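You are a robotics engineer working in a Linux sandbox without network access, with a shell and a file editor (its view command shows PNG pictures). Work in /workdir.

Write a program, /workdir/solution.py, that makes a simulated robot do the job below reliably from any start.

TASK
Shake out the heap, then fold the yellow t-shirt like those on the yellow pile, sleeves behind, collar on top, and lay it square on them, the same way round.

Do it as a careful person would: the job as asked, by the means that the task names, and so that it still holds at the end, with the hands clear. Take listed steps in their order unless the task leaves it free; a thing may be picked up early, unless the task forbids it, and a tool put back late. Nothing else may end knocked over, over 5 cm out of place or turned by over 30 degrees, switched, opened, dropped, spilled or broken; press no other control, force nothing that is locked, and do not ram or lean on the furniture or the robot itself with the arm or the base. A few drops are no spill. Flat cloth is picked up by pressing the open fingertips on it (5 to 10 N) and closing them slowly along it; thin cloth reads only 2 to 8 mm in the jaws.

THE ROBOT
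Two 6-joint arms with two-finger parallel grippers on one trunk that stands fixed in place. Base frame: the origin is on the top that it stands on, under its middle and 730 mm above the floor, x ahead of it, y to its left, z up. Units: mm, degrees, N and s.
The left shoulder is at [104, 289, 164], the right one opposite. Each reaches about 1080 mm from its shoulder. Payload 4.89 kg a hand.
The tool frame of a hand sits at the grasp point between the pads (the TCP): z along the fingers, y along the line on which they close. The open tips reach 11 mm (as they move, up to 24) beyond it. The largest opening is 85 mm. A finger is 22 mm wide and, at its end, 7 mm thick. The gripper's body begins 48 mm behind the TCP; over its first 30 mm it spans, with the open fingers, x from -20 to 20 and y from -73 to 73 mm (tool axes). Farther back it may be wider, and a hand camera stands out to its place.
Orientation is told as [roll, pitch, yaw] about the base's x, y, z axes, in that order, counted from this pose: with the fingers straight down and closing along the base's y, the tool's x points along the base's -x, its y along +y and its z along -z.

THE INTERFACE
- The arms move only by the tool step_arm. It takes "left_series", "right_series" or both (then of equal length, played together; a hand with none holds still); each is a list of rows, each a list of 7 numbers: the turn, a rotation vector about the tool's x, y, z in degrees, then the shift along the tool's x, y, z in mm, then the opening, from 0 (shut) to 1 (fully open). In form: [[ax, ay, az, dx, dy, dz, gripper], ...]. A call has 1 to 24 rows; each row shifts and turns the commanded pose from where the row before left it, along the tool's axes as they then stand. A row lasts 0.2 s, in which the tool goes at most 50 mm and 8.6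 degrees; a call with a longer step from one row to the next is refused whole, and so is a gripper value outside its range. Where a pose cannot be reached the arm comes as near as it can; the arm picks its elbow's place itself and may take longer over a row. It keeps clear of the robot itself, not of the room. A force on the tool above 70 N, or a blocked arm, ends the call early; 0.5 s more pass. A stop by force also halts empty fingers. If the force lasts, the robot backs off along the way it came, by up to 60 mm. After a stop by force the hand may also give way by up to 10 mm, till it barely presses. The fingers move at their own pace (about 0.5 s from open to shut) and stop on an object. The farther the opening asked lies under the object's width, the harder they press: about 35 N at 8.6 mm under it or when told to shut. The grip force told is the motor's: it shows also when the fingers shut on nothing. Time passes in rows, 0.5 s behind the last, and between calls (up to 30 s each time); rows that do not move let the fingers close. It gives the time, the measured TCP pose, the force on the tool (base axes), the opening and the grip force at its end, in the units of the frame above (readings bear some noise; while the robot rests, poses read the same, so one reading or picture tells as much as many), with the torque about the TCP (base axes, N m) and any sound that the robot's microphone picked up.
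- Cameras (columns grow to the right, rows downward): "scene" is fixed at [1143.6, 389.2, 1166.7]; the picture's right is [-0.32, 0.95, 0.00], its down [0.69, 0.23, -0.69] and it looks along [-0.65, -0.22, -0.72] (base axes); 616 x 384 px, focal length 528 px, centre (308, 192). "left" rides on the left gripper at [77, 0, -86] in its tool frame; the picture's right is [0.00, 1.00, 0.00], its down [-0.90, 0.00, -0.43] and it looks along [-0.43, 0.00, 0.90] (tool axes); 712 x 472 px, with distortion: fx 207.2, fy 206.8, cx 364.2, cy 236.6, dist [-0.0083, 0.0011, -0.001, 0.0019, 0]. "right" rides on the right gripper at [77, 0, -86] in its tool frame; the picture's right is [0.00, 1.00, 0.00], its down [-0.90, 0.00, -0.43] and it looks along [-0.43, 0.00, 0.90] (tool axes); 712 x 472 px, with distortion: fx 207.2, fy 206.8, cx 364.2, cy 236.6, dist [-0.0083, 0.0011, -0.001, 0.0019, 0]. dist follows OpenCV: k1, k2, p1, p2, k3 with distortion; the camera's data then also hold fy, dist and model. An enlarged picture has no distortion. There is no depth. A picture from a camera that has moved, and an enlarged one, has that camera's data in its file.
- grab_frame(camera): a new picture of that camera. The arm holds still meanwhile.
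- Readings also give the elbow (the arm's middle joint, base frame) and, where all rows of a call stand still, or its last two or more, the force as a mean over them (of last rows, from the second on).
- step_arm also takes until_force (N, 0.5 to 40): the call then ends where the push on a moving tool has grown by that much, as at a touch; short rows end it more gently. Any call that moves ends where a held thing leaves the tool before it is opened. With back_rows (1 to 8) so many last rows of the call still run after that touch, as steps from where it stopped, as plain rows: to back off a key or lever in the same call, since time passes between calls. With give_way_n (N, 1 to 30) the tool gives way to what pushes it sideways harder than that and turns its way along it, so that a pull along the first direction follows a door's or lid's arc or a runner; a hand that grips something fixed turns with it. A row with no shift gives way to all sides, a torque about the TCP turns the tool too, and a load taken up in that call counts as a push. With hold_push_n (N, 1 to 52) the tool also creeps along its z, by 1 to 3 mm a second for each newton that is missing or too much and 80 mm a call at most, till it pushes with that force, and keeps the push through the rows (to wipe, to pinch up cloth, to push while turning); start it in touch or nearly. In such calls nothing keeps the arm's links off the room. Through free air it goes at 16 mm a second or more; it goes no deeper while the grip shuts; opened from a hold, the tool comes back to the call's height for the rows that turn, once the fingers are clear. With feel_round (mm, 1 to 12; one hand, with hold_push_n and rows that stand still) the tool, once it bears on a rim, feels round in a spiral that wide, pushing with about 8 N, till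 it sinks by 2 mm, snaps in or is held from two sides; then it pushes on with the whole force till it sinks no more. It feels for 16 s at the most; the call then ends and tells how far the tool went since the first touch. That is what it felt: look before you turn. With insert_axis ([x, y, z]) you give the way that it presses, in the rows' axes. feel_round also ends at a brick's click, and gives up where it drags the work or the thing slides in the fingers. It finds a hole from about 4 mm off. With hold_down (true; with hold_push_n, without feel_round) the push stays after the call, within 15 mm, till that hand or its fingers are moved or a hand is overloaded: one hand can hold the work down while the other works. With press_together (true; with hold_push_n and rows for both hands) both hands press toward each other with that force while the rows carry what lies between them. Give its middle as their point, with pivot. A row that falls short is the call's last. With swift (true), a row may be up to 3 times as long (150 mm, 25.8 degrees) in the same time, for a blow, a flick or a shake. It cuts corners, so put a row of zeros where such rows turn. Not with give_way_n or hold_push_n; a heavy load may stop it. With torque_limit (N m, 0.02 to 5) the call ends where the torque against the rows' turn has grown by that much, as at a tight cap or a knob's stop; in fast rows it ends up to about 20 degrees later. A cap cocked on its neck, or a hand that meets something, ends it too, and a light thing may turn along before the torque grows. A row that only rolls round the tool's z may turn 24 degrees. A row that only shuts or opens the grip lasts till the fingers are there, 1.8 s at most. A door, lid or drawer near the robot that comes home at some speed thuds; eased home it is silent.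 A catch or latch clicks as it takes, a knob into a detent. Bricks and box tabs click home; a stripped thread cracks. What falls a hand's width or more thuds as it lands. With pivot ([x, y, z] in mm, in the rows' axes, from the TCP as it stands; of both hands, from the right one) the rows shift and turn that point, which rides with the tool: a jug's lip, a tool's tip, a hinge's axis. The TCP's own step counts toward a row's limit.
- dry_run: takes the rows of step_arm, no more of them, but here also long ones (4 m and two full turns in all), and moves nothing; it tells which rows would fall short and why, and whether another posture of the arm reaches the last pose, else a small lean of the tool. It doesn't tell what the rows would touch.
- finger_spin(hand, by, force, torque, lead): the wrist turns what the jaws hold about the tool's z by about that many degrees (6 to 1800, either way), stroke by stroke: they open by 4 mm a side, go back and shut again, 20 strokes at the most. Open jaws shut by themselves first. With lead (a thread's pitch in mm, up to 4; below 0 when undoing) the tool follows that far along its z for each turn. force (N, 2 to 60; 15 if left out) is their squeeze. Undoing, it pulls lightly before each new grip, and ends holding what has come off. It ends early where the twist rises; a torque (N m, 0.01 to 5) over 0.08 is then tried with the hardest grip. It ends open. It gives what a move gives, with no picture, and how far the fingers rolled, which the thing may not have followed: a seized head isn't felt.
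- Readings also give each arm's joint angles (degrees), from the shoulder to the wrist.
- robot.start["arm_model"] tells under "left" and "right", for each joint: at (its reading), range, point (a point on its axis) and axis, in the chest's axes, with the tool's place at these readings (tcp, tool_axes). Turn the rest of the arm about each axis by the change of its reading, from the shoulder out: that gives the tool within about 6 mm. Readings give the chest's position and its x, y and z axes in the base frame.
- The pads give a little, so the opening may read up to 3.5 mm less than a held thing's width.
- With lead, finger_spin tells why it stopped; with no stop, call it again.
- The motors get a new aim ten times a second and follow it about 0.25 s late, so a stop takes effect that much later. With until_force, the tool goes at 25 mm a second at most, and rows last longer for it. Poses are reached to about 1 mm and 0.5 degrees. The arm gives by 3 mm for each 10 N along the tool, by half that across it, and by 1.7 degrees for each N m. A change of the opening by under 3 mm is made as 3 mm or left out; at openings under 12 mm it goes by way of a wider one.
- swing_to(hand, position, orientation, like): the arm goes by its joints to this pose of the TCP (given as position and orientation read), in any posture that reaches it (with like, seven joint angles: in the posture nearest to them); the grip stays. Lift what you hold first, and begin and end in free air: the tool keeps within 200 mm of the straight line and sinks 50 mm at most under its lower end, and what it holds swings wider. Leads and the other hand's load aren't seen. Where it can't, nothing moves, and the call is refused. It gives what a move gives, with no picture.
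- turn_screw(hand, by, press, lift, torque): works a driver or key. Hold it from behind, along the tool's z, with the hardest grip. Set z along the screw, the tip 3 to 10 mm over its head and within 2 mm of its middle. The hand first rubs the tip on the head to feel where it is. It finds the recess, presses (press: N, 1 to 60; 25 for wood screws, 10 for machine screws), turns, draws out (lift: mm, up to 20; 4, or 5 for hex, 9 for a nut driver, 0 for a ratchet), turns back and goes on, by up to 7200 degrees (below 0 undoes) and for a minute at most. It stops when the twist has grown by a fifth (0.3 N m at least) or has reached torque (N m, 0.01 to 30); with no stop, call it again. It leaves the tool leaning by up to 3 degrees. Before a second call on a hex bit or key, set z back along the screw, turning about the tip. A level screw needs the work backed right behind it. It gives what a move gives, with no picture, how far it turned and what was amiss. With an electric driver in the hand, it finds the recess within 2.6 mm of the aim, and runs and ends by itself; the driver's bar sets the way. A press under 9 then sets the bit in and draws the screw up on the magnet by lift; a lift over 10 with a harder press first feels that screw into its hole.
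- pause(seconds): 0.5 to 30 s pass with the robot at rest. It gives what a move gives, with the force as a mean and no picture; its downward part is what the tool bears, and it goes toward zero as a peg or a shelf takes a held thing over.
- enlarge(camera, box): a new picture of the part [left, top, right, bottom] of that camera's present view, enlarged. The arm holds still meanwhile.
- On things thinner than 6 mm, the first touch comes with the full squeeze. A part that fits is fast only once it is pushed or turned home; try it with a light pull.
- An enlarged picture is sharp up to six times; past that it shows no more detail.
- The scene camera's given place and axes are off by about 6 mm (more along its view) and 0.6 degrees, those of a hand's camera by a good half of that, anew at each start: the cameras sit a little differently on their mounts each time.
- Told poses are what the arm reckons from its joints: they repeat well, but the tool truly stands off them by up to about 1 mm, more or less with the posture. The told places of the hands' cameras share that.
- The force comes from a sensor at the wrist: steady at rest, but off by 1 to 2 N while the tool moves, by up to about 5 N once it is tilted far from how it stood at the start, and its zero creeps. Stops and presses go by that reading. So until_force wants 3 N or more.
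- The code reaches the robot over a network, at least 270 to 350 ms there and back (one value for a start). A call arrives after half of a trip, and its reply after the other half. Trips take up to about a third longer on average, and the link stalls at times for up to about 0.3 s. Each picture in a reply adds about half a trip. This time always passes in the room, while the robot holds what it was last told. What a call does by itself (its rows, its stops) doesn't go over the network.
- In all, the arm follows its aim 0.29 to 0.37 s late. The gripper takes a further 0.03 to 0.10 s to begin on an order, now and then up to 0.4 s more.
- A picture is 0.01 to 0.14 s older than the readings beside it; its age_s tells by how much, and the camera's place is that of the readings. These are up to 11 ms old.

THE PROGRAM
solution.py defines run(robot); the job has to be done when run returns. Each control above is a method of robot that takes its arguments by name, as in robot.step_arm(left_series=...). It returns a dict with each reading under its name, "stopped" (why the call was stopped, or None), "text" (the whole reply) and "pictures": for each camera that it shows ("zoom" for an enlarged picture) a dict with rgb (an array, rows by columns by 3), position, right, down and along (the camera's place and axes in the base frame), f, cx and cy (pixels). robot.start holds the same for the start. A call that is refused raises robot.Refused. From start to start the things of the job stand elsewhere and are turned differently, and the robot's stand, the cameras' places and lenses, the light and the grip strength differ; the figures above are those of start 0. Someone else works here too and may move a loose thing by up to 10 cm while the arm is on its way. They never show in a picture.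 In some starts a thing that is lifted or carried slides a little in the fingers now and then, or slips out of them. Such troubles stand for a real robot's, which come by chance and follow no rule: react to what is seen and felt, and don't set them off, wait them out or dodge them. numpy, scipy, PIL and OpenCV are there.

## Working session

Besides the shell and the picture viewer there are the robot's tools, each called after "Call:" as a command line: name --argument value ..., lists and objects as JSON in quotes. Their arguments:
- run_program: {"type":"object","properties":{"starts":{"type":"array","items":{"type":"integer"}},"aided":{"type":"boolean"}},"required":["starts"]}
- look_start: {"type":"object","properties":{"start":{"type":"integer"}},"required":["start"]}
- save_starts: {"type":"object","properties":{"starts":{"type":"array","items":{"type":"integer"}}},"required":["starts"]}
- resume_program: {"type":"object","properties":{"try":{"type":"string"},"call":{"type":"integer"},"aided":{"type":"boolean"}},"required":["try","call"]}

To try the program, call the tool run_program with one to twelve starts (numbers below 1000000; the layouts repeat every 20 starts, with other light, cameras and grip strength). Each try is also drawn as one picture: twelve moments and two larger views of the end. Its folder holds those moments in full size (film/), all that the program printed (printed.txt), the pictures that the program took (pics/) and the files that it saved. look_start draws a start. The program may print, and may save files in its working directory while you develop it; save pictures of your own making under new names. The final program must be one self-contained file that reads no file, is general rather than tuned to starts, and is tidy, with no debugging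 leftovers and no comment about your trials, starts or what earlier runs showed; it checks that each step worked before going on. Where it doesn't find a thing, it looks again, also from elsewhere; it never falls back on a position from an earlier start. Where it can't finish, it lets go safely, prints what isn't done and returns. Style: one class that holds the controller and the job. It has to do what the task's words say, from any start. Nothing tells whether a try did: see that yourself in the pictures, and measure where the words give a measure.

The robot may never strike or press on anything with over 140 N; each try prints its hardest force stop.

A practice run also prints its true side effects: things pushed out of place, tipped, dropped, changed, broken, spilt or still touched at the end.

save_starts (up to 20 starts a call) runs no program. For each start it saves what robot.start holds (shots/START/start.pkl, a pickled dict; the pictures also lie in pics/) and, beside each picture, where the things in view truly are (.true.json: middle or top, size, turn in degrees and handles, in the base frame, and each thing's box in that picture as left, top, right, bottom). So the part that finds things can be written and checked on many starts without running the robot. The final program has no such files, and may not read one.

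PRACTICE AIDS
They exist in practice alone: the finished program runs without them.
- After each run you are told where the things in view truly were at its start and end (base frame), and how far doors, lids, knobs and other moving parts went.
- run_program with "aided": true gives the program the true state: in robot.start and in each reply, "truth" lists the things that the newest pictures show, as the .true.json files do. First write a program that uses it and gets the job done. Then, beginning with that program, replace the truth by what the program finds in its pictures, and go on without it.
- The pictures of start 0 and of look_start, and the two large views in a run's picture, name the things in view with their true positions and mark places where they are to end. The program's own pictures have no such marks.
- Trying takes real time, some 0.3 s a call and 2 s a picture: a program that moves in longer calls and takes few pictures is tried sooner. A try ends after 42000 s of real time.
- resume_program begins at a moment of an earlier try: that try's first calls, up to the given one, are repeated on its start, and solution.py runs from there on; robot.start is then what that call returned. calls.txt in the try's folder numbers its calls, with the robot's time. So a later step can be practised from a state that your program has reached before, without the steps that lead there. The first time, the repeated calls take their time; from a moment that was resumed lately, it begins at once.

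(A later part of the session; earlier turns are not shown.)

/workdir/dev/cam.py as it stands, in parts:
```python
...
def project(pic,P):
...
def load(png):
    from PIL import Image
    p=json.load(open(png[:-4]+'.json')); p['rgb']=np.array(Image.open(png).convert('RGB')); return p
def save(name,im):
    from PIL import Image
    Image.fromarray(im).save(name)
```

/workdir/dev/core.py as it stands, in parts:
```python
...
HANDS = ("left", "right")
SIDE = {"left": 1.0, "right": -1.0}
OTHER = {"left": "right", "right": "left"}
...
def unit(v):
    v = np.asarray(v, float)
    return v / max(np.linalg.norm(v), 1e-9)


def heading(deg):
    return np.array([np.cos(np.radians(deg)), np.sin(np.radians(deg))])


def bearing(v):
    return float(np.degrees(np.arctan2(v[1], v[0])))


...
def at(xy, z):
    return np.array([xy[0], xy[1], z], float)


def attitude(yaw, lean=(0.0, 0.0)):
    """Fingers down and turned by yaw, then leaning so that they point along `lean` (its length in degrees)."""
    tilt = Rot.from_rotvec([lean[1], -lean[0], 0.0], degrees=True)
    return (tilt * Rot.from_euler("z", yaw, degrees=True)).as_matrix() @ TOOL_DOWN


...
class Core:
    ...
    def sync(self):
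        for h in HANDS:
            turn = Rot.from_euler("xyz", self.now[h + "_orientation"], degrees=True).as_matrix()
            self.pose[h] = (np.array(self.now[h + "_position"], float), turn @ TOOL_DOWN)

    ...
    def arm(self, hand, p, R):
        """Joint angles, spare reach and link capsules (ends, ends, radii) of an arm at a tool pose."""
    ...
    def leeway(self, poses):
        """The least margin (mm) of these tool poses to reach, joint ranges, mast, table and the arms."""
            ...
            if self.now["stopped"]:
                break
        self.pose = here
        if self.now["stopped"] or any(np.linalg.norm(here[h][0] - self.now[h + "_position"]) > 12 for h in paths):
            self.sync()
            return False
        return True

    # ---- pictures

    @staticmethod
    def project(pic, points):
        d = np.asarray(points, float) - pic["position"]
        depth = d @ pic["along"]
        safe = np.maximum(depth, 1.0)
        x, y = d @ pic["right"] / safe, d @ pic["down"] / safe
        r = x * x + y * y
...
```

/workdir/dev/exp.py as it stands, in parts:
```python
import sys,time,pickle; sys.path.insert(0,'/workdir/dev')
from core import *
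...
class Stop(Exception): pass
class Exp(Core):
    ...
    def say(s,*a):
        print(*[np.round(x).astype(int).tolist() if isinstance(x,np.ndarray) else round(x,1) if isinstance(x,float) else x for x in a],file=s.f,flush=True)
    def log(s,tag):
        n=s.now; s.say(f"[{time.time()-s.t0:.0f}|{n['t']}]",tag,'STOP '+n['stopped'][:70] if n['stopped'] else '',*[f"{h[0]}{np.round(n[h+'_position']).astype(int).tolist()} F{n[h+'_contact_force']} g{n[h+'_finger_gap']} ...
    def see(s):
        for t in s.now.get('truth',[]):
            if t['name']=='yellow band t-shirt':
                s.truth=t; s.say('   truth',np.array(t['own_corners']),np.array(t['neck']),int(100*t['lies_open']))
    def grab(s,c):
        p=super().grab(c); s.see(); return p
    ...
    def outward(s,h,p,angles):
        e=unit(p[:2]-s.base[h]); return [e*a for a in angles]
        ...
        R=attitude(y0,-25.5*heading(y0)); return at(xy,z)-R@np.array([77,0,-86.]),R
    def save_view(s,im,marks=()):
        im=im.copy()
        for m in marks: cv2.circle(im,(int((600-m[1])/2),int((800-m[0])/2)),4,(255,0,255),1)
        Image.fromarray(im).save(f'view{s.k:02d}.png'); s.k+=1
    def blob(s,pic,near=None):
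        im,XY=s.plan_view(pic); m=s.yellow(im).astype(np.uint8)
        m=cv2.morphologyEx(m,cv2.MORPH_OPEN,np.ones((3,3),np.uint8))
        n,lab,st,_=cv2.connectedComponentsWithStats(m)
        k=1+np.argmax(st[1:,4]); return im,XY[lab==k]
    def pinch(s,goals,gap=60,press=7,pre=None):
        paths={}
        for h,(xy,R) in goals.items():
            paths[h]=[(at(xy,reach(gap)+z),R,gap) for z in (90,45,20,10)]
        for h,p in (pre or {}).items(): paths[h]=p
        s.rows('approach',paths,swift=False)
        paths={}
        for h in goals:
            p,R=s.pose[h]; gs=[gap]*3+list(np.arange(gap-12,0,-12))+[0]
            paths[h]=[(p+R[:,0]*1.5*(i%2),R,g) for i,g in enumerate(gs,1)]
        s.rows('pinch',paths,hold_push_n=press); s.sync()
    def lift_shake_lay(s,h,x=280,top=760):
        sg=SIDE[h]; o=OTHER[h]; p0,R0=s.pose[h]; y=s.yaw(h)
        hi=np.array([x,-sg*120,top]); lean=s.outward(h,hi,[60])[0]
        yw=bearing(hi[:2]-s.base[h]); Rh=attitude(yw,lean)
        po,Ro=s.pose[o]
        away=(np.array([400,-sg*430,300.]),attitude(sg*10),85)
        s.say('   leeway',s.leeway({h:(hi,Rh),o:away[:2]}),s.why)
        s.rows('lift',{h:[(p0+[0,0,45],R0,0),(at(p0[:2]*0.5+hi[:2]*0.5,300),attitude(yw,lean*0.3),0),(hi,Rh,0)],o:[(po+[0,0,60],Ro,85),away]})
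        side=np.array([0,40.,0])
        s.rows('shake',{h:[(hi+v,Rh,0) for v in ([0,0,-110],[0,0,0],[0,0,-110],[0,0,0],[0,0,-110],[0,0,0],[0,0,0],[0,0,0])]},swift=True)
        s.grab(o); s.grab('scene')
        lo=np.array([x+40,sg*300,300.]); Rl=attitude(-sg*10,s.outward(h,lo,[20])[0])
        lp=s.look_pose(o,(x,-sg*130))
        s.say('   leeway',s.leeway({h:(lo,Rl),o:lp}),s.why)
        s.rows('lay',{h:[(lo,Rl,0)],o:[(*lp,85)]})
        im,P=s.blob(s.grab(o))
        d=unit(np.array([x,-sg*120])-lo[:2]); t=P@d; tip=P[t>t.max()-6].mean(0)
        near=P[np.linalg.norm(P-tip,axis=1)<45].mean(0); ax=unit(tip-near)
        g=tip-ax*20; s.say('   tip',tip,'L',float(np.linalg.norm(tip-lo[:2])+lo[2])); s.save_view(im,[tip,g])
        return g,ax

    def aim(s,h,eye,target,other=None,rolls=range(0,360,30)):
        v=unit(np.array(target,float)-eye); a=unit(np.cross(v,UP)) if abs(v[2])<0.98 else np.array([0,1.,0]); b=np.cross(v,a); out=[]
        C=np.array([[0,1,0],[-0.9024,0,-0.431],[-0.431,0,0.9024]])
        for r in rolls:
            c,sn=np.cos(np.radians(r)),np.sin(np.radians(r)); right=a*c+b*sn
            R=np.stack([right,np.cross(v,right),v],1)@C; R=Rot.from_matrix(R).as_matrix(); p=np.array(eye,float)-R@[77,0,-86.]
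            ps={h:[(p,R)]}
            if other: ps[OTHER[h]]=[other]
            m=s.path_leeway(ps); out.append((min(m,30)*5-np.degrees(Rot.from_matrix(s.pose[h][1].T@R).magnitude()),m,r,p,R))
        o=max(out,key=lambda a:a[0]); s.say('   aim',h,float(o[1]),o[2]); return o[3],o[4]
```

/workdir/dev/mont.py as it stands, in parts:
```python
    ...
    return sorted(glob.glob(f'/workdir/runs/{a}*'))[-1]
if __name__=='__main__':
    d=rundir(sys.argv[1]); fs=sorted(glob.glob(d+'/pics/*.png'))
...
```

```bash
cd /workdir; cat > dev/fake.py <<'E'
# a crude stand-in (one-layer cloth, no self collision) to catch plain mistakes before spending simulator time
import sys,pickle,json,os,runpy,time,numpy as np,cv2
sys.path.insert(0,'/workdir/dev')
from scipy.spatial.transform import Rotation as Rot
from scipy.sparse import coo_matrix
from scipy.sparse.csgraph import dijkstra
from cam import project
R0=np.diag([-1.,1,-1])
HALF=np.array([(0,-240),(170,-240),(170,70),(215,40),(265,140),(165,222),(60,240),(0,225)],float)
exec(open('/workdir/dev/shape.py').read()) if os.path.exists('/workdir/dev/shape.py') else None
def reach(gap): return 11+57*(np.sqrt(1-(gap/114-0.1045)**2)-0.766)
def rot2(a): c,s=np.cos(np.radians(a)),np.sin(np.radians(a)); return np.array([[c,-s],[s,c]])
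class Fake:
    class Refused(Exception): pass
    def __init__(s,n,aided=True):
        s.rng=np.random.default_rng(n); n%=20; s.aided=aided
        st=pickle.load(open(f'/workdir/shots/{n}/start.pkl','rb')); t=json.load(open(f'/workdir/shots/{n}/pics/000_scene.true.json'))['things'][0]
        s.cams={k:dict(v) for k,v in st['pictures'].items()}; s.s={k:v for k,v in st.items() if k!='pictures'}
        s.pose={h:(np.array(st[h+'_position'],float),R0.copy()) for h in('left','right')}; s.gap={h:85. for h in s.pose}; s.held={}; s.t=0.; s.k=0; s.cand={}
        corner,ang={0:((610,-55),45),1:((600,-50),45),2:((690,-10),45),3:((680,-10),45),4:((610,-50),45),5:((640,40),45),7:((580,10),-45),9:((640,-30),-45),10:((570,0),45),12:((690,-20),45),14:((590,0),45),17:((610,-10),45),18:((680,15),45),8:((690,0),45),11:((680,0),45)}.get(n,((610,-45),45))
        s.A=rot2(ang); s.c=np.array(corner,float); s.sg=1 if ang>0 else -1
        s.pile=s.c+s.A@([-927,585] if ang>0 else [-927,-215]); s.pileyaw=ang-90+s.rng.uniform(-6,6)
        poly=np.vstack([HALF,(HALF*[-1,1])[-2:0:-1]]).astype(np.float32); g=22.
        I,J=np.meshgrid(np.arange(-14,15),np.arange(-13,14),indexing='ij'); U=np.stack([I*g,J*g],-1)
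        d=np.array([[cv2.pointPolygonTest(poly,tuple(map(float,u)),True) for u in r] for r in U]); ok=d>-13
        idx=np.where(ok,np.cumsum(ok).reshape(ok.shape)-1,-1); s.U=U[ok].copy(); I,J=I[ok],J[ok]
        dense=np.vstack([np.linspace(poly[i],poly[(i+1)%len(poly)],80) for i in range(len(poly))])
        for i in np.where(d[ok]<9)[0]: s.U[i]=dense[np.linalg.norm(dense-s.U[i],axis=1).argmin()]
        s.key=[int(np.linalg.norm(s.U-k,axis=1).argmin()) for k in (HALF[1],HALF[1]*[-1,1],HALF[4],HALF[4]*[-1,1],HALF[-1])]
        P=np.pad(idx,2,constant_values=-1); sh=lambda a,b:P[2+a:P.shape[0]-2+a,2+b:P.shape[1]-2+b][ok]; me=np.arange(len(s.U)); s.groups=[]
        for a,b,k in((1,0,1),(0,1,1),(1,1,.6),(1,-1,.6),(2,0,.05),(0,2,.05)):
            o=sh(a,b); col=((I if a else J)//max(abs(a),abs(b)))%2
            for c in(0,1):
                m=(o>=0)&(col==c); s.groups.append((me[m],o[m],np.linalg.norm(s.U[me[m]]-s.U[o[m]],axis=1),k))
        T=np.vstack([np.stack([me,sh(1,0),sh(1,1)],1),np.stack([me,sh(1,1),sh(0,1)],1)]); s.T=T[(T>=0).all(1)]
        e=[np.concatenate([g[i] for g in s.groups[:8]]) for i in range(3)]; s.geo=dijkstra(coo_matrix((e[2]+1e-6,(e[0],e[1])),shape=(len(me),)*2),directed=False)
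        s.geo=np.minimum(s.geo,np.linalg.norm(s.U[:,None]-s.U[None],axis=2)*1.02)
        r=np.linalg.norm(s.U,axis=1); th=np.arctan2(s.U[:,1],s.U[:,0])+s.rng.uniform(0,6); rr=r*(0.33+0.12*np.sin(5*th+r/60))
        s.X=np.stack([t['centre'][0]+rr*np.cos(th),t['centre'][1]+rr*np.sin(th),np.maximum(2,125-r*0.6)],1); s.V=np.zeros_like(s.X); s.awake=False; s.stamp=-r/1000
        s.start=s.reply(list(s.cams))
    def floor(s,X):
        l=(X[:,:2]-s.c)@s.A; on=(l[:,0]<0)&(l[:,0]>-1280)&(l[:,1]*s.sg>0)&(l[:,1]*s.sg<800); z=np.where(on&(X[:,2]>-25),2.,-728.)
        l=(X[:,:2]-s.pile)@rot2(s.pileyaw); return np.where((abs(l[:,0])<122)&(abs(l[:,1])<107)&(X[:,2]>30),52.,z)
    def advance(s,new,T=0.2):
        n=int(T/0.004); old=dict(s.pose); s.pose=dict(old,**new); s.t+=T
        if not s.awake: return
        X,V,dt=s.X,s.V,0.004; w=np.ones(len(X))
        for h,(i,_) in s.held.items(): w[i]=0
        G=[(a,b,L,(k*w[a]/np.maximum(w[a]+w[b],1e-9))[:,None],(k*w[b]/np.maximum(w[a]+w[b],1e-9))[:,None]) for a,b,L,k in s.groups]
        for k in range(1,n+1):
            X0=X.copy(); V[:,2]-=9810*dt; V*=0.975; X=X+V*dt; fl=s.floor(X0)
            for h,(i,loc) in s.held.items():
                X[i]=(old[h][0]+loc@old[h][1].T)*(1-k/n)+(s.pose[h][0]+loc@s.pose[h][1].T)*k/n
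                d=X-X[i[0]]; r=np.linalg.norm(d,axis=1)+1e-9; X=X-d*(w*np.maximum(0,r-s.geo[i[0]]-6)/r)[:,None]
            for a,b,L,wa,wb in G:
                d=X[b]-X[a]; r=np.sqrt((d*d).sum(1))+1e-9; d*=(1-L/r)[:,None]; X[a]+=wa*d; X[b]-=wb*d
            pen=np.maximum(fl-X[:,2],0)*w; X[:,2]+=pen; d=(X-X0)[:,:2]; r=np.linalg.norm(d,axis=1)+1e-9; X[:,:2]-=d*np.minimum(1,1.5*pen/r)[:,None]
            V=(X-X0)/dt
        s.stamp=np.where(X[:,2]>fl+14,s.t+X[:,2]/1e4,s.stamp); s.X,s.V=X,V
        if not s.held and abs(V).max()<25: s.awake=False
    def grip(s,h,g):
        p,R=s.pose[h]; loc=(s.X-p)@R
        if g<s.gap[h]-1 and h not in s.held:
            m=np.where((abs(loc[:,0])<17)&(abs(loc[:,1])<s.gap[h]/2+6)&(loc[:,2]>-30)&(loc[:,2]<reach(g)+6))[0]; s.cand[h]=np.union1d(s.cand.get(h,[]),m).astype(int)
            if g<8:
                m=s.cand.pop(h)
                if len(m): m=m[np.argsort(abs(loc[m,1]))]; l=loc[m]*[1,0.1,0]; l[:,2]=np.minimum(22,8+abs(loc[m,1])*0.5); s.held[h]=(m,l); s.awake=True
        if g>s.gap[h]+1: s.cand.pop(h,None)
        if g>12 and h in s.held: del s.held[h]
        s.gap[h]=g
    def step_arm(s,left_series=None,right_series=None,**k):
        ser={h:r for h,r in(('left',left_series),('right',right_series)) if r}; lim=3 if k.get('swift') else 1; n=len(next(iter(ser.values()))); stopped=None
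        assert n<=24 and all(len(r)==n for r in ser.values())
        for i in range(n):
            new={}
            for h,rs in ser.items():
                r=rs[i]; assert np.linalg.norm(r[3:6])<=50*lim and np.linalg.norm(r[:3])<=8.6*lim and 0<=r[6]<=1,r
                p,R=s.pose[h]; p=p+R@r[3:6]; R=R@Rot.from_rotvec(r[:3],degrees=True).as_matrix(); tip=p+R[:,2]*reach(r[6]*85); fl=s.floor(np.array([[tip[0],tip[1],100]]))[0]
                if k.get('hold_push_n'): p=p+R[:,2]*np.clip((tip[2]-fl)/-R[2,2],-20,4)
                elif k.get('until_force') and tip[2]<fl: p=p+[0,0,fl-tip[2]]; stopped='touch: the force on the tool changed by as much as was asked'
                elif tip[2]<fl-6: print('FAKE: rammed',h,tip.round())
                new[h]=(p,R)
            s.advance(new)
            for h,rs in ser.items(): s.grip(h,rs[i][6]*85)
            if stopped: break
        s.advance({},0.4); s.t+=0.5; return s.reply([],stopped)
    def dry_run(s,**k): s.t+=0.35; return s.reply([])
    def pause(s,seconds): s.advance({},seconds); return s.reply([])
    def grab_frame(s,camera): s.t+=0.45; return s.reply([camera])
    def reply(s,cams,stopped=None):
        r=dict(s.s); r.update(t=round(s.t,1),stopped=stopped,text='',pictures={c:s.render(c) for c in cams})
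        for h,(p,R) in s.pose.items():
            r[h+'_position']=p.round(1).tolist(); r[h+'_orientation']=Rot.from_matrix(R@R0.T).as_euler('xyz',degrees=True).tolist(); r[h+'_finger_gap']=4. if h in s.held else round(s.gap[h],1); r[h+'_contact_force']=[0,0,0.]
        if s.aided: r['truth']=[dict(name='yellow band t-shirt',centre=s.X.mean(0).round().tolist(),own_corners=s.X[s.key[:4]].round().tolist(),neck=s.X[s.key[4]].round().tolist(),lies_open=0,top_z=s.X[:,2].max())]
        return r
    def render(s,c):
        p=dict(s.cams[c]); H,W=p['rgb'].shape[:2]
        if c!='scene':
            P,R=s.pose[c]; p.update(position=P+R@[77,0,-86.],right=R@[0,1.,0],down=R@[-.9024,0,-.431],along=R@[-.431,0,.9024],dist=np.zeros(5))
        u,v=np.meshgrid(np.arange(W),np.arange(H)); D=p['along']+((u-p['cx'])/p['f'])[...,None]*p['right']+((v-p['cy'])/p.get('fy',p['f']))[...,None]*p['down']
        hit=lambda z:(p['position'][:2]+D[...,:2]*((z-p['position'][2])/np.minimum(D[...,2:],-1e-6)))
        im=np.zeros((H,W,3),np.uint8); im[:]=(180,108,58); l=(hit(0)-s.c)@s.A
        im[(l[...,0]<0)&(l[...,0]>-1280)&(l[...,1]*s.sg>0)&(l[...,1]*s.sg<800)]=(98,116,86); im[np.linalg.norm(hit(0),axis=-1)<48]=(110,110,110)
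        l=(hit(9)-s.pile)@rot2(s.pileyaw); im[(abs(l[...,0])<140)&(abs(l[...,1])<115)]=(175,140,90)
        for z in(15,32,50): l=(hit(z)-s.pile)@rot2(s.pileyaw); im[(abs(l[...,0])<122)&(abs(l[...,1])<107)]=(120+z,95+z,35)
        r=np.hypot(l[...,0]+40,l[...,1]); im[r<46]=(58,48,36); im[r<14]=(200,100,35)
        uv=project(p,s.X); Z=s.X[:,2]+np.argsort(np.argsort(s.stamp))/len(s.X)*8; Q=np.c_[s.X[:,:2],Z][s.T]; N=np.cross(Q[:,1]-Q[:,0],Q[:,2]-Q[:,0]); N/=np.linalg.norm(N,axis=1)[:,None]+1e-9
        to=p['position']-Q.mean(1); front=(N*to).sum(1)>0; m=s.U[s.T].mean(1); r=np.hypot(m[:,0],m[:,1]-78)
        for i in np.argsort(Q[:,:,2].mean(1)):
            q=uv[s.T[i]]
            if abs(q).max()<3000: cv2.fillConvexPoly(im,(q*16).astype(np.int32),tuple((np.array((200,100,35) if front[i] and r[i]<14 else (58,48,36) if front[i] and r[i]<46 else (190,150,45))*(0.7+0.3*abs(N[i,2]))).tolist()),shift=4)
        if c!='scene':
            o=(85-s.gap[c])*0.85
            for sg in(1,-1): cv2.fillPoly(im,[np.array([(364+sg*x,y) for x,y in((76-o,274),(95-o,274),(140-o,335),(200-o/2,340),(340,472),(0,472),(0,395),(100-o,395),(105-o,365))],np.int32)],(35,33,30))
        p['rgb']=np.clip(im+s.rng.normal(0,2,im.shape),0,255).astype(np.uint8); s.k+=1; cv2.imwrite(f'f{s.k:03d}_{c}.png',p['rgb'][...,::-1]); return p
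if __name__=='__main__':
    for n in sys.argv[1:]:
        d=f'/tmp/fake/{n}'; os.system(f'rm -rf {d}; mkdir -p {d}'); os.chdir(d); t0=time.time(); f=Fake(int(n))
        runpy.run_path(os.environ.get('PROG','/workdir/solution.py'))['run'](f); t=open('log.txt').read().splitlines() if os.path.exists('log.txt') else []
        l=(f.X[:,:2]-f.pile)@rot2(f.pileyaw)
        print(n,f'sim {f.t:.0f}s real {time.time()-t0:.0f}s box',l.min(0).round(),l.max(0).round(),[x.strip() for x in t if x.startswith('   path') or 'tight' in x or 'STOPPED' in x])
E
cat > dev/views.py <<'E'
import sys,glob
from PIL import Image,ImageDraw
# views.py size pattern dir... : one row per dir
w=int(sys.argv[1]); rows=[sorted(glob.glob(d+'/'+sys.argv[2])) for d in sys.argv[3:]]; per=1560//w
rows=[r[i:i+per] for r in rows for i in range(0,max(1,len(r)),per)]
a=Image.open([r for r in rows if r][0][0]); h=w*a.height//a.width
im=Image.new('RGB',(w*max(map(len,rows)),h*len(rows)))
for i,r in enumerate(rows):
    for j,f in enumerate(r):
        a=Image.open(f).convert('RGB').resize((w,h),Image.LANCZOS); ImageDraw.Draw(a).text((2,2),f.split('/')[-2].split('start')[-1]+' '+f.split('/')[-1][:-4]); im.paste(a,(j*w,i*h))
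im.save('/workdir/pics/a.png')
E
python3 - <<'E'
s=open('/workdir/dev/exp.py').read()
a=s.index("    def lift_shake_lay"); b=s.index("    def aim(")
s=s[:a]+s[b:]
s=s.replace("def save_view(s,im,marks=()):","def save_view(s,im,marks=()):").replace("Image.fromarray(im).save(f'view","Image.fromarray(im[60:460,60:540]).save(f'view")
s=s.replace("k=1+np.argmax(st[1:,4]); return im,XY[lab==k]","""if n<2: s.save_view(im); raise Stop('no cloth')
        k=1+np.argmax(st[1:,4]); return im,XY[lab==k]""")
s+='''
    def park(s,h): return np.array([430,SIDE[h]*400,300.]),attitude(-SIDE[h]*10)
    def over(s,h,xy,z=430,other=None):
        # camera straight above xy, in the roomiest turn
        out=[]; y0=bearing(np.asarray(xy)-s.base[h]); q0=s.arm(h,*s.pose[h])[0]
        for dy in (0,-25,25,-50,50):
            R=attitude(y0+dy,-25.5*heading(y0+dy)); p=at(xy,z)-R@np.array([77,0,-86.]); ps={h:(p,R)}
            if other: ps[OTHER[h]]=other
            out.append((min(s.leeway(ps),30)*5-abs(dy),p,R))
        return max(out,key=lambda a:a[0])[1:]
    def grasp_pose(s,h,xy,close,other=None):
        out=[]; q0=s.arm(h,*s.pose[h])[0]
        for yaw in (close-90,close+90):
            for l in (0,-15,15,-30,30):
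                R=attitude(yaw,l*heading(yaw)); p=at(xy,3)-R[:,2]*22; ps={h:(p,R)}
                if other: ps[OTHER[h]]=other
                m=s.leeway(ps); q=s.arm(h,p,R)[0]; out.append((min(m,20)*10-abs(l)*2-abs(q[5]-q0[5])*0.2-abs(q[5])*0.3,m,s.why,R))
        o=max(out,key=lambda a:a[0])
        if o[1]<10: s.say('   tight',h,np.array(xy),float(o[1]),o[2])
        return o[3]
    def pinch(s,goals,gap=50,press=7,also=None):
        paths={h:[(at(xy,0)-R[:,2]*reach(gap)+[0,0,z],R,gap) for z in (110,65,30,12)] for h,(xy,R) in goals.items()}
        s.rows('approach',{**paths,**(also or {})})
        gs=[gap]*3+list(np.arange(gap-12,3,-12))+[0]
        s.rows('pinch',{h:[(s.pose[h][0]+s.pose[h][1][:,0]*1.5*(i%2),s.pose[h][1],g) for i,g in enumerate(gs,1)] for h in goals},hold_push_n=press); s.sync()
        if min(s.now[h+'_finger_gap'] for h in goals)<0.8: raise Stop('missed')
    def tip(s,P,d,inset=12):
        t=P@d; tip=P[t>t.max()-5].mean(0); ax=unit(tip-P[np.linalg.norm(P-tip,axis=1)<50].mean(0)); return tip-ax*inset,ax
    def opening(s,h,n=2,gap=60):
        p,R=s.pose[h]; return [(p+[0,0,2*(i+1)],R,gap) for i in range(n)]+[(p+[0,0,60],R,gap)]
'''
open('/workdir/dev/exp.py','w').write(s)
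E
cat > solution.py <<'E'
import sys; sys.path.insert(0,'/workdir/dev')
from exp import *
V=lambda *a: np.array(a,float)
def run(robot):
    s=Exp(robot)
    try: job(s)
    except Stop as e: s.say('STOPPED',e)
def job(s):
    t=s.truth; c=np.array(t['centre'][:2]); rng=np.random.default_rng(int(c[0])); L,Rr='left','right'
    along=int(c[0])%4<2; s.say('closing along the tip',along)
    cl=lambda ax: bearing(ax)+(0 if along else 90)
    g=c+rng.normal(0,10,2); R=attitude(rng.uniform(20,80)); z=rng.uniform(85,100)
    s.rows('start',{L:[(*s.park(L),85)],Rr:[(at(c,260),R,85)]},swift=True)
    s.rows('heap',{Rr:[(at(g,170),R,85),(at(g,z),R,85)]+[(at(g,z+2*i),R,v) for i,v in enumerate([40,0,0],1)]})
    # right hand lays it out to the right, left takes the trailing tip
    R=attitude(45)
    s.rows('lay1',{Rr:[(at(g,250),R,0),(V(300,130,420),R,0),(V(300,110,330),R,0),(V(290,-80,130),R,0),(V(280,-200,70),R,0)]})
    pk=s.park(Rr)
    s.rows('free',{Rr:s.opening(Rr)+[(*pk,60)],L:[(*s.pose[L],85)]*3+[(*s.over(L,(290,60),330,pk),50)]},swift=True)
    im,P=s.blob(s.grab(L)); g,ax=s.tip(P,V(0,1)); s.save_view(im,[g])
    s.pinch({L:(g,s.grasp_pose(L,g,cl(ax)))})
    # left hand lifts, lays it out to the left and keeps hold
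    hi=V(300,-90,660); Rh=attitude(-60,s.outward(L,hi,[45])[0]); lo=V(300,270,260); Rl=attitude(-30)
    s.rows('lift2',{L:[(s.pose[L][0]+[0,0,50],s.pose[L][1],0),(V(300,0,330),attitude(-60),0),(hi,Rh,0)]})
    s.grab(Rr)
    s.rows('lay2',{L:[(V(300,-80,560),attitude(-60,s.outward(L,hi,[25])[0]),0),(V(300,130,320),attitude(-45),0),(lo,Rl,0)],Rr:[(*pk,50)]*2+[(*s.over(Rr,(290,-120),330,(lo,Rl)),50)]})
    im,P=s.blob(s.grab(Rr)); g,ax=s.tip(P,V(0,-1)); s.save_view(im,[g]); Ld=np.linalg.norm(g-lo[:2])+lo[2]; s.say('   L',float(Ld))
    s.pinch({Rr:(g,s.grasp_pose(Rr,g,cl(ax)))})
    # both lift and stretch
    A={h:(V(380,SIDE[h]*(Ld-150)/2,440),attitude(s.yaw(h))) for h in HANDS}
    s.rows('raise',{h:[(s.pose[h][0]+[0,0,50],s.pose[h][1],0),(*A[h],0)] for h in HANDS})
    s.rows('stretch',{h:[(A[h][0]+[0,SIDE[h]*90,0],A[h][1],0)] for h in HANDS},until_force=3); s.sync()
    s.grab('scene'); w=(s.pose[L][0][1]-s.pose[Rr][0][1])/2-8
    s.rows('lay3',{h:[(V(x,SIDE[h]*w,z),A[h][1],0) for x,z in ((200,420),(200,330),(420,130),(470,110))] for h in HANDS})
    s.grab('scene'); s.grab(L); s.grab(Rr)
E
python3 dev/fake.py 0 1 2 & python3 dev/fake.py 3 4 10; wait; python3 dev/views.py 300 'view*' /tmp/fake/0 /tmp/fake/2; grep -v truth /tmp/fake/0/log.txt | cut -c1-100
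```

```text
0 sim 26s real 3s box [101. 867.] [ 207. 1013.] ['STOPPED no cloth']
1 sim 41s real 5s box [236. 650.] [ 681. 1081.] []
2 sim 40s real 5s box [156. 598.] [606. 998.] []
3 sim 41s real 5s box [107. 606.] [ 609. 1026.] []
4 sim 43s real 5s box [318. 573.] [ 730. 1057.] []
10 sim 39s real 5s box [389. 559.] [ 789. 1039.] []
closing along the tip True
[0|1.5] start  l[430,400,300] F[0,0,0.0] g85.0/0.0 r[337,51,260] F[0,0,0.0] g85.0/0.0
[0|3.8] heap  l[430,400,300] F[0,0,0.0] g85.0/0.0 r[339,45,105] F[0,0,0.0] g4.0/0.0
[1|8.3] lay1  l[430,400,300] F[0,0,0.0] g85.0/0.0 r[280,-200,70] F[0,0,0.0] g4.0/0.0
[1|10.4] free  l[308,33,219] F[0,0,0.0] g50.0/0.0 r[430,-400,300] F[0,0,0.0] g60.0/0.0
[1|14.1] approach  l[324,8,33] F[0,0,0.0] g50.0/0.0 r[430,-400,300] F[0,0,0.0] g60.0/0.0
[1|16.4] pinch  l[322,8,26] F[0,0,0.0] g4.0/0.0 r[430,-400,300] F[0,0,0.0] g60.0/0.0
[2|20.9] lift2  l[300,-90,660] F[0,0,0.0] g4.0/0.0 r[430,-400,300] F[0,0,0.0] g60.0/0.0
[2|25.7] lay2  l[300,270,260] F[0,0,0.0] g4.0/0.0 r[310,-94,219] F[0,0,0.0] g50.0/0.0
STOPPED no cloth
```

```bash
cd /workdir; ls; ls runs; cat solution.py; echo ------; cat dev/core.py
```

```text
dev
pics
runs
shots
solution.py
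start0
002_start1
003_start0
004_start0
005_start0
006_start1
006_start10
006_start12
006_start14
006_start17
006_start18
006_start2
006_start3
006_start4
006_start5
006_start7
006_start9
007_start0
007_start1
007_start2
007_start3
007_start4
007_start5
008_start2
009_start0
009_start1
009_start2
009_start3
009_start4
009_start5
import sys; sys.path.insert(0,'/workdir/dev')
from exp import *
V=lambda *a: np.array(a,float)
def run(robot):
    s=Exp(robot)
    try: job(s)
    except Stop as e: s.say('STOPPED',e)
def job(s):
    t=s.truth; c=np.array(t['centre'][:2]); rng=np.random.default_rng(int(c[0])); L,Rr='left','right'
    along=int(c[0])%4<2; s.say('closing along the tip',along)
    cl=lambda ax: bearing(ax)+(0 if along else 90)
    g=c+rng.normal(0,10,2); R=attitude(rng.uniform(20,80)); z=rng.uniform(85,100)
    s.rows('start',{L:[(*s.park(L),85)],Rr:[(at(c,260),R,85)]},swift=True)
    s.rows('heap',{Rr:[(at(g,170),R,85),(at(g,z),R,85)]+[(at(g,z+2*i),R,v) for i,v in enumerate([40,0,0],1)]})
    # right hand lays it out to the right, left takes the trailing tip
    R=attitude(45)
    s.rows('lay1',{Rr:[(at(g,250),R,0),(V(300,130,420),R,0),(V(300,110,330),R,0),(V(290,-80,130),R,0),(V(280,-200,70),R,0)]})
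    pk=s.park(Rr)
    s.rows('free',{Rr:s.opening(Rr)+[(*pk,60)],L:[(*s.pose[L],85)]*3+[(*s.over(L,(290,60),330,pk),50)]},swift=True)
    im,P=s.blob(s.grab(L)); g,ax=s.tip(P,V(0,1)); s.save_view(im,[g])
    s.pinch({L:(g,s.grasp_pose(L,g,cl(ax)))})
    # left hand lifts, lays it out to the left and keeps hold
    hi=V(300,-90,660); Rh=attitude(-60,s.outward(L,hi,[45])[0]); lo=V(300,270,260); Rl=attitude(-30)
    s.rows('lift2',{L:[(s.pose[L][0]+[0,0,50],s.pose[L][1],0),(V(300,0,330),attitude(-60),0),(hi,Rh,0)]})
    s.grab(Rr)
    s.rows('lay2',{L:[(V(300,-80,560),attitude(-60,s.outward(L,hi,[25])[0]),0),(V(300,130,320),attitude(-45),0),(lo,Rl,0)],Rr:[(*pk,50)]*2+[(*s.over(Rr,(290,-120),330,(lo,Rl)),50)]})
    im,P=s.blob(s.grab(Rr)); g,ax=s.tip(P,V(0,-1)); s.save_view(im,[g]); Ld=np.linalg.norm(g-lo[:2])+lo[2]; s.say('   L',float(Ld))
    s.pinch({Rr:(g,s.grasp_pose(Rr,g,cl(ax)))})
    # both lift and stretch
    A={h:(V(380,SIDE[h]*(Ld-150)/2,440),attitude(s.yaw(h))) for h in HANDS}
    s.rows('raise',{h:[(s.pose[h][0]+[0,0,50],s.pose[h][1],0),(*A[h],0)] for h in HANDS})
    s.rows('stretch',{h:[(A[h][0]+[0,SIDE[h]*90,0],A[h][1],0)] for h in HANDS},until_force=3); s.sync()
    s.grab('scene'); w=(s.pose[L][0][1]-s.pose[Rr][0][1])/2-8
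    s.rows('lay3',{h:[(V(x,SIDE[h]*w,z),A[h][1],0) for x,z in ((200,420),(200,330),(420,130),(470,110))] for h in HANDS})
    s.grab('scene'); s.grab(L); s.grab(Rr)
------
import numpy as np
import cv2
from scipy.spatial.transform import Rotation as Rot

HANDS = ("left", "right")
SIDE = {"left": 1.0, "right": -1.0}
OTHER = {"left": "right", "right": "left"}
UP = np.array([0.0, 0.0, 1.0])
TOOL_DOWN = np.diag([-1.0, 1.0, -1.0])
FULL_GAP = 85.0


def unit(v):
    v = np.asarray(v, float)
    return v / max(np.linalg.norm(v), 1e-9)


def heading(deg):
    return np.array([np.cos(np.radians(deg)), np.sin(np.radians(deg))])


def bearing(v):
    return float(np.degrees(np.arctan2(v[1], v[0])))


def wrap(deg):
    return (deg + 180.0) % 360.0 - 180.0


def across(v):
    return np.array([-v[1], v[0]])


def at(xy, z):
    return np.array([xy[0], xy[1], z], float)


def attitude(yaw, lean=(0.0, 0.0)):
    """Fingers down and turned by yaw, then leaning so that they point along `lean` (its length in degrees)."""
    tilt = Rot.from_rotvec([lean[1], -lean[0], 0.0], degrees=True)
    return (tilt * Rot.from_euler("z", yaw, degrees=True)).as_matrix() @ TOOL_DOWN


def segment_gaps(a, b, c, d):
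    """Distances between all segments a-b and all segments c-d."""
    u, v, w = (b - a)[:, None], (d - c)[None], a[:, None] - c[None]
    uu, vv, uv = (u * u).sum(-1) + 1e-9, (v * v).sum(-1) + 1e-9, (u * v).sum(-1)
    uw, vw = (u * w).sum(-1), (v * w).sum(-1)
    s = np.clip((uv * vw - vv * uw) / (uu * vv - uv * uv + 1e-6), 0, 1)
    t = np.clip((uv * s + vw) / vv, 0, 1)
    s = np.clip((uv * t - uw) / uu, 0, 1)
    return np.linalg.norm(w + s[..., None] * u - t[..., None] * v, axis=-1)


class Core:
    def __init__(self, robot):
        self.robot = robot
        self.now = robot.start
        self.base = {"left": np.array([60.0, 420.0]), "right": np.array([60.0, -420.0])}
        self.pose = {}
        self.gap = {h: (FULL_GAP if self.now[h + "_finger_gap"] > 80 else 0.0 if self.now[h + "_finger_gap"] < 20 else self.now[h + "_finger_gap"]) for h in HANDS}
        self.sync()

    def sync(self):
        for h in HANDS:
            turn = Rot.from_euler("xyz", self.now[h + "_orientation"], degrees=True).as_matrix()
            self.pose[h] = (np.array(self.now[h + "_position"], float), turn @ TOOL_DOWN)

    # ---- arm geometry

    def arm(self, hand, p, R):
        """Joint angles, spare reach and link capsules (ends, ends, radii) of an arm at a tool pose."""
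        flip = np.array([1.0, -SIDE[hand], 1.0])
        tcp, x, y, z = p * flip, R[:, 0] * flip, R[:, 1] * flip, R[:, 2] * flip
        foot = at(self.base[hand], 164.0) * flip
        wrist = tcp - 242.0 * z
        radius = np.linalg.norm((wrist - foot)[:2])
        q1 = wrap(bearing(wrist - foot) - np.degrees(np.arcsin(min(1.0, 134.0 / radius))))
        e = at(heading(q1), 0.0)
        n = at(across(e), 0.0)
        axis = unit(np.cross(z, n))
        knuckle = wrist - 100.0 * axis
        out, rise = (knuckle - foot) @ e, knuckle[2] - foot[2]
        span = np.hypot(out, rise)
        q3 = np.arccos(np.clip((span ** 2 - 425.0 ** 2 - 392.0 ** 2) / (2 * 425.0 * 392.0), -1, 1))
        q2 = np.arctan2(out, rise) - np.arctan2(392.0 * np.sin(q3), 425.0 + 392.0 * np.cos(q3))
        q4 = (np.degrees(q2 + q3 - np.arctan2(axis @ e, axis[2])) + 90.0 + 76.0) % 360.0 - 76.0
        q5 = np.degrees(np.arccos(np.clip(-z @ n, -1, 1)))
        q6 = -np.degrees(np.arctan2(np.cross(axis, -x) @ -z, axis @ -x))
        q = np.array([q1, np.degrees(q2), np.degrees(q3), q4, q5, q6])
        elbow = foot + 425.0 * (np.sin(q2) * e + np.cos(q2) * UP)
        links = [
            (foot - 164.0 * UP, foot + 10.0 * UP, 75.0),
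            (foot, foot + 150.0 * n, 62.0),
            (foot + 138.0 * n, elbow + 138.0 * n, 55.0),
            (elbow + 150.0 * n, elbow, 62.0),
            (elbow + 7.0 * n, knuckle - 127.0 * n, 45.0),
            (knuckle - 140.0 * n, knuckle, 45.0),
            (knuckle - 15.0 * axis, wrist, 45.0),
            (wrist - 15.0 * z, tcp - 110.0 * z, 45.0),
            (tcp - 65.0 * z - 50.0 * y, tcp - 65.0 * z + 50.0 * y, 25.0),
            (tcp - 100.0 * z + 75.0 * x, tcp - 150.0 * z + 90.0 * x, 24.0),
            (tcp - 50.0 * z, tcp, 20.0),
        ]
        ends = [np.array([k[i] for k in links]) * flip for i in (0, 1)]
        return q, min(815.0 - span, radius - 140.0), (ends[0], ends[1], np.array([k[2] for k in links]))

    def leeway(self, poses):
        """The least margin (mm) of these tool poses to reach, joint ranges, mast, table and the arms."""
        low, high = np.array([-170, -95, 2, -66, 15, -175]), np.array([170, 112, 164, 273, 165, 175])
        mast = (np.array([[0, 0, 0], [0, 0, 0], [-85, 10, 95.0]]), np.array([[0, 0, 1300], [0, 0, 70], [55, 10, 95.0]]), np.array([22, 50, 36.0]))
        margins, bodies = {}, {}
        gaps = lambda A, B: segment_gaps(A[0], A[1], B[0], B[1]) - A[2][:, None] - B[2][None]
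        for h in HANDS:
            q, spare, body = self.arm(h, *poses.get(h, self.pose[h]))
            bodies[h] = body
            if h in poses:
                own = gaps(body, body)
                margins[h + " reach"] = spare + 15.0
                margins[h + " joints"] = 15.0 + 3.0 * min((q - low).min(), (high - q).min())
                margins[h + " mast"] = gaps(body, mast).min()
                margins[h + " self"] = min(own[5:, :3].min() - 25.0, own[7:, 3:5].min() + 10.0)
                margins[h + " table"] = (np.minimum(body[0], body[1])[:, 2] - body[2])[2:10].min() + 10.0
        margins["arms"] = gaps(bodies["left"], bodies["right"]).min()
        self.why = min(margins, key=margins.get)
        return margins[self.why]

    def path_leeway(self, paths, start=None):
        """The least leeway along paths of (position, attitude, ...) points that are played together."""
        here, least, why = dict(start or self.pose), 1e9, ""
        for i in range(max(len(p) for p in paths.values())):
            goal = {h: p[min(i, len(p) - 1)] for h, p in paths.items()}
            spin = {h: Rot.from_matrix(here[h][1].T @ goal[h][1]).as_rotvec() for h in paths}
            parts = int(max(max(np.linalg.norm(goal[h][0] - here[h][0]) / 50.0, np.linalg.norm(spin[h]) / 0.2) for h in paths)) + 1
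            for k in np.arange(1, parts + 1) / parts:
                poses = {h: (here[h][0] + k * (goal[h][0] - here[h][0]), here[h][1] @ Rot.from_rotvec(k * spin[h]).as_matrix()) for h in paths}
                margin = self.leeway({**here, **poses})
                if margin < least:
                    least, why = margin, self.why
            here.update({h: goal[h][:2] for h in paths})
        self.why = why
        return least

    # ---- motion

    def run_rows(self, paths, swift=False, **options):
        """Plays (position, attitude, gap) points of one or both hands together, splitting steps that are too long."""
        count = max(len(p) for p in paths.values())
        far, turn = (145.0, 25.0) if swift else (49.0, 8.4)
        rows, here = {h: [] for h in paths}, dict(self.pose)
        for i in range(count):
            goal = {h: p[min(i, len(p) - 1)] for h, p in paths.items()}
            spin = {h: Rot.from_matrix(here[h][1].T @ goal[h][1]).as_rotvec(degrees=True) for h in paths}
            parts = int(max(max(np.linalg.norm(goal[h][0] - here[h][0]) / far, np.linalg.norm(spin[h]) / turn) for h in paths)) + 1
            for h in paths:
                shift, R = (goal[h][0] - here[h][0]) / parts, here[h][1]
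                for _ in range(parts):
                    rows[h].append([float(v) for v in (*(spin[h] / parts), *(R.T @ shift), goal[h][2] / FULL_GAP)])
                    R = R @ Rot.from_rotvec(spin[h] / parts, degrees=True).as_matrix()
                here[h] = (np.array(goal[h][0], float), goal[h][1])
        if swift:
            options["swift"] = True
        for first in range(0, len(next(iter(rows.values()))), 24):
            self.now = self.robot.step_arm(**{h + "_series": r[first:first + 24] for h, r in rows.items()}, **options)
            for h in paths:
                self.gap[h] = rows[h][first:first + 24][-1][6] * FULL_GAP
            if self.now["stopped"]:
                break
        self.pose = here
        if self.now["stopped"] or any(np.linalg.norm(here[h][0] - self.now[h + "_position"]) > 12 for h in paths):
            self.sync()
            return False
        return True

    # ---- pictures

    @staticmethod
    def project(pic, points):
        d = np.asarray(points, float) - pic["position"]
        depth = d @ pic["along"]
        safe = np.maximum(depth, 1.0)
        x, y = d @ pic["right"] / safe, d @ pic["down"] / safe
        r = x * x + y * y
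        if pic.get("dist") is not None:
            k1, k2, p1, p2, k3 = pic["dist"]
            g = 1 + r * (k1 + r * (k2 + r * k3))
            x, y = x * g + 2 * p1 * x * y + p2 * (r + 2 * x * x), y * g + p1 * (r + 2 * y * y) + 2 * p2 * x * y
        uv = np.stack([pic["f"] * x + pic["cx"], pic.get("fy", pic["f"]) * y + pic["cy"]], -1)
        uv[(depth <= 1.0) | (r > 6.0)] = -1e4
        return uv

    @staticmethod
    def yellow(rgb):
        h, s, v = cv2.split(cv2.cvtColor(rgb.astype(np.float32) / 255.0, cv2.COLOR_RGB2HSV))
        return (h > 32.5) & (h < 62) & (s > 0.47) & (v > 0.12)

    def grab(self, camera):
        self.now = self.robot.grab_frame(camera=camera)
        return self.now["pictures"][camera]

    def plan_view(self, pic, z=4.0, box=(-200, 800, -600, 600), cell=2.0):
        X, Y = np.meshgrid(np.arange(box[1], box[0], -cell), np.arange(box[3], box[2], -cell), indexing="ij")
        uv = self.project(pic, np.stack([X, Y, np.full_like(X, z)], -1)).astype(np.float32)
        return cv2.remap(np.asarray(pic["rgb"]), uv[..., 0], uv[..., 1], cv2.INTER_LINEAR), np.stack([X, Y], -1)
```

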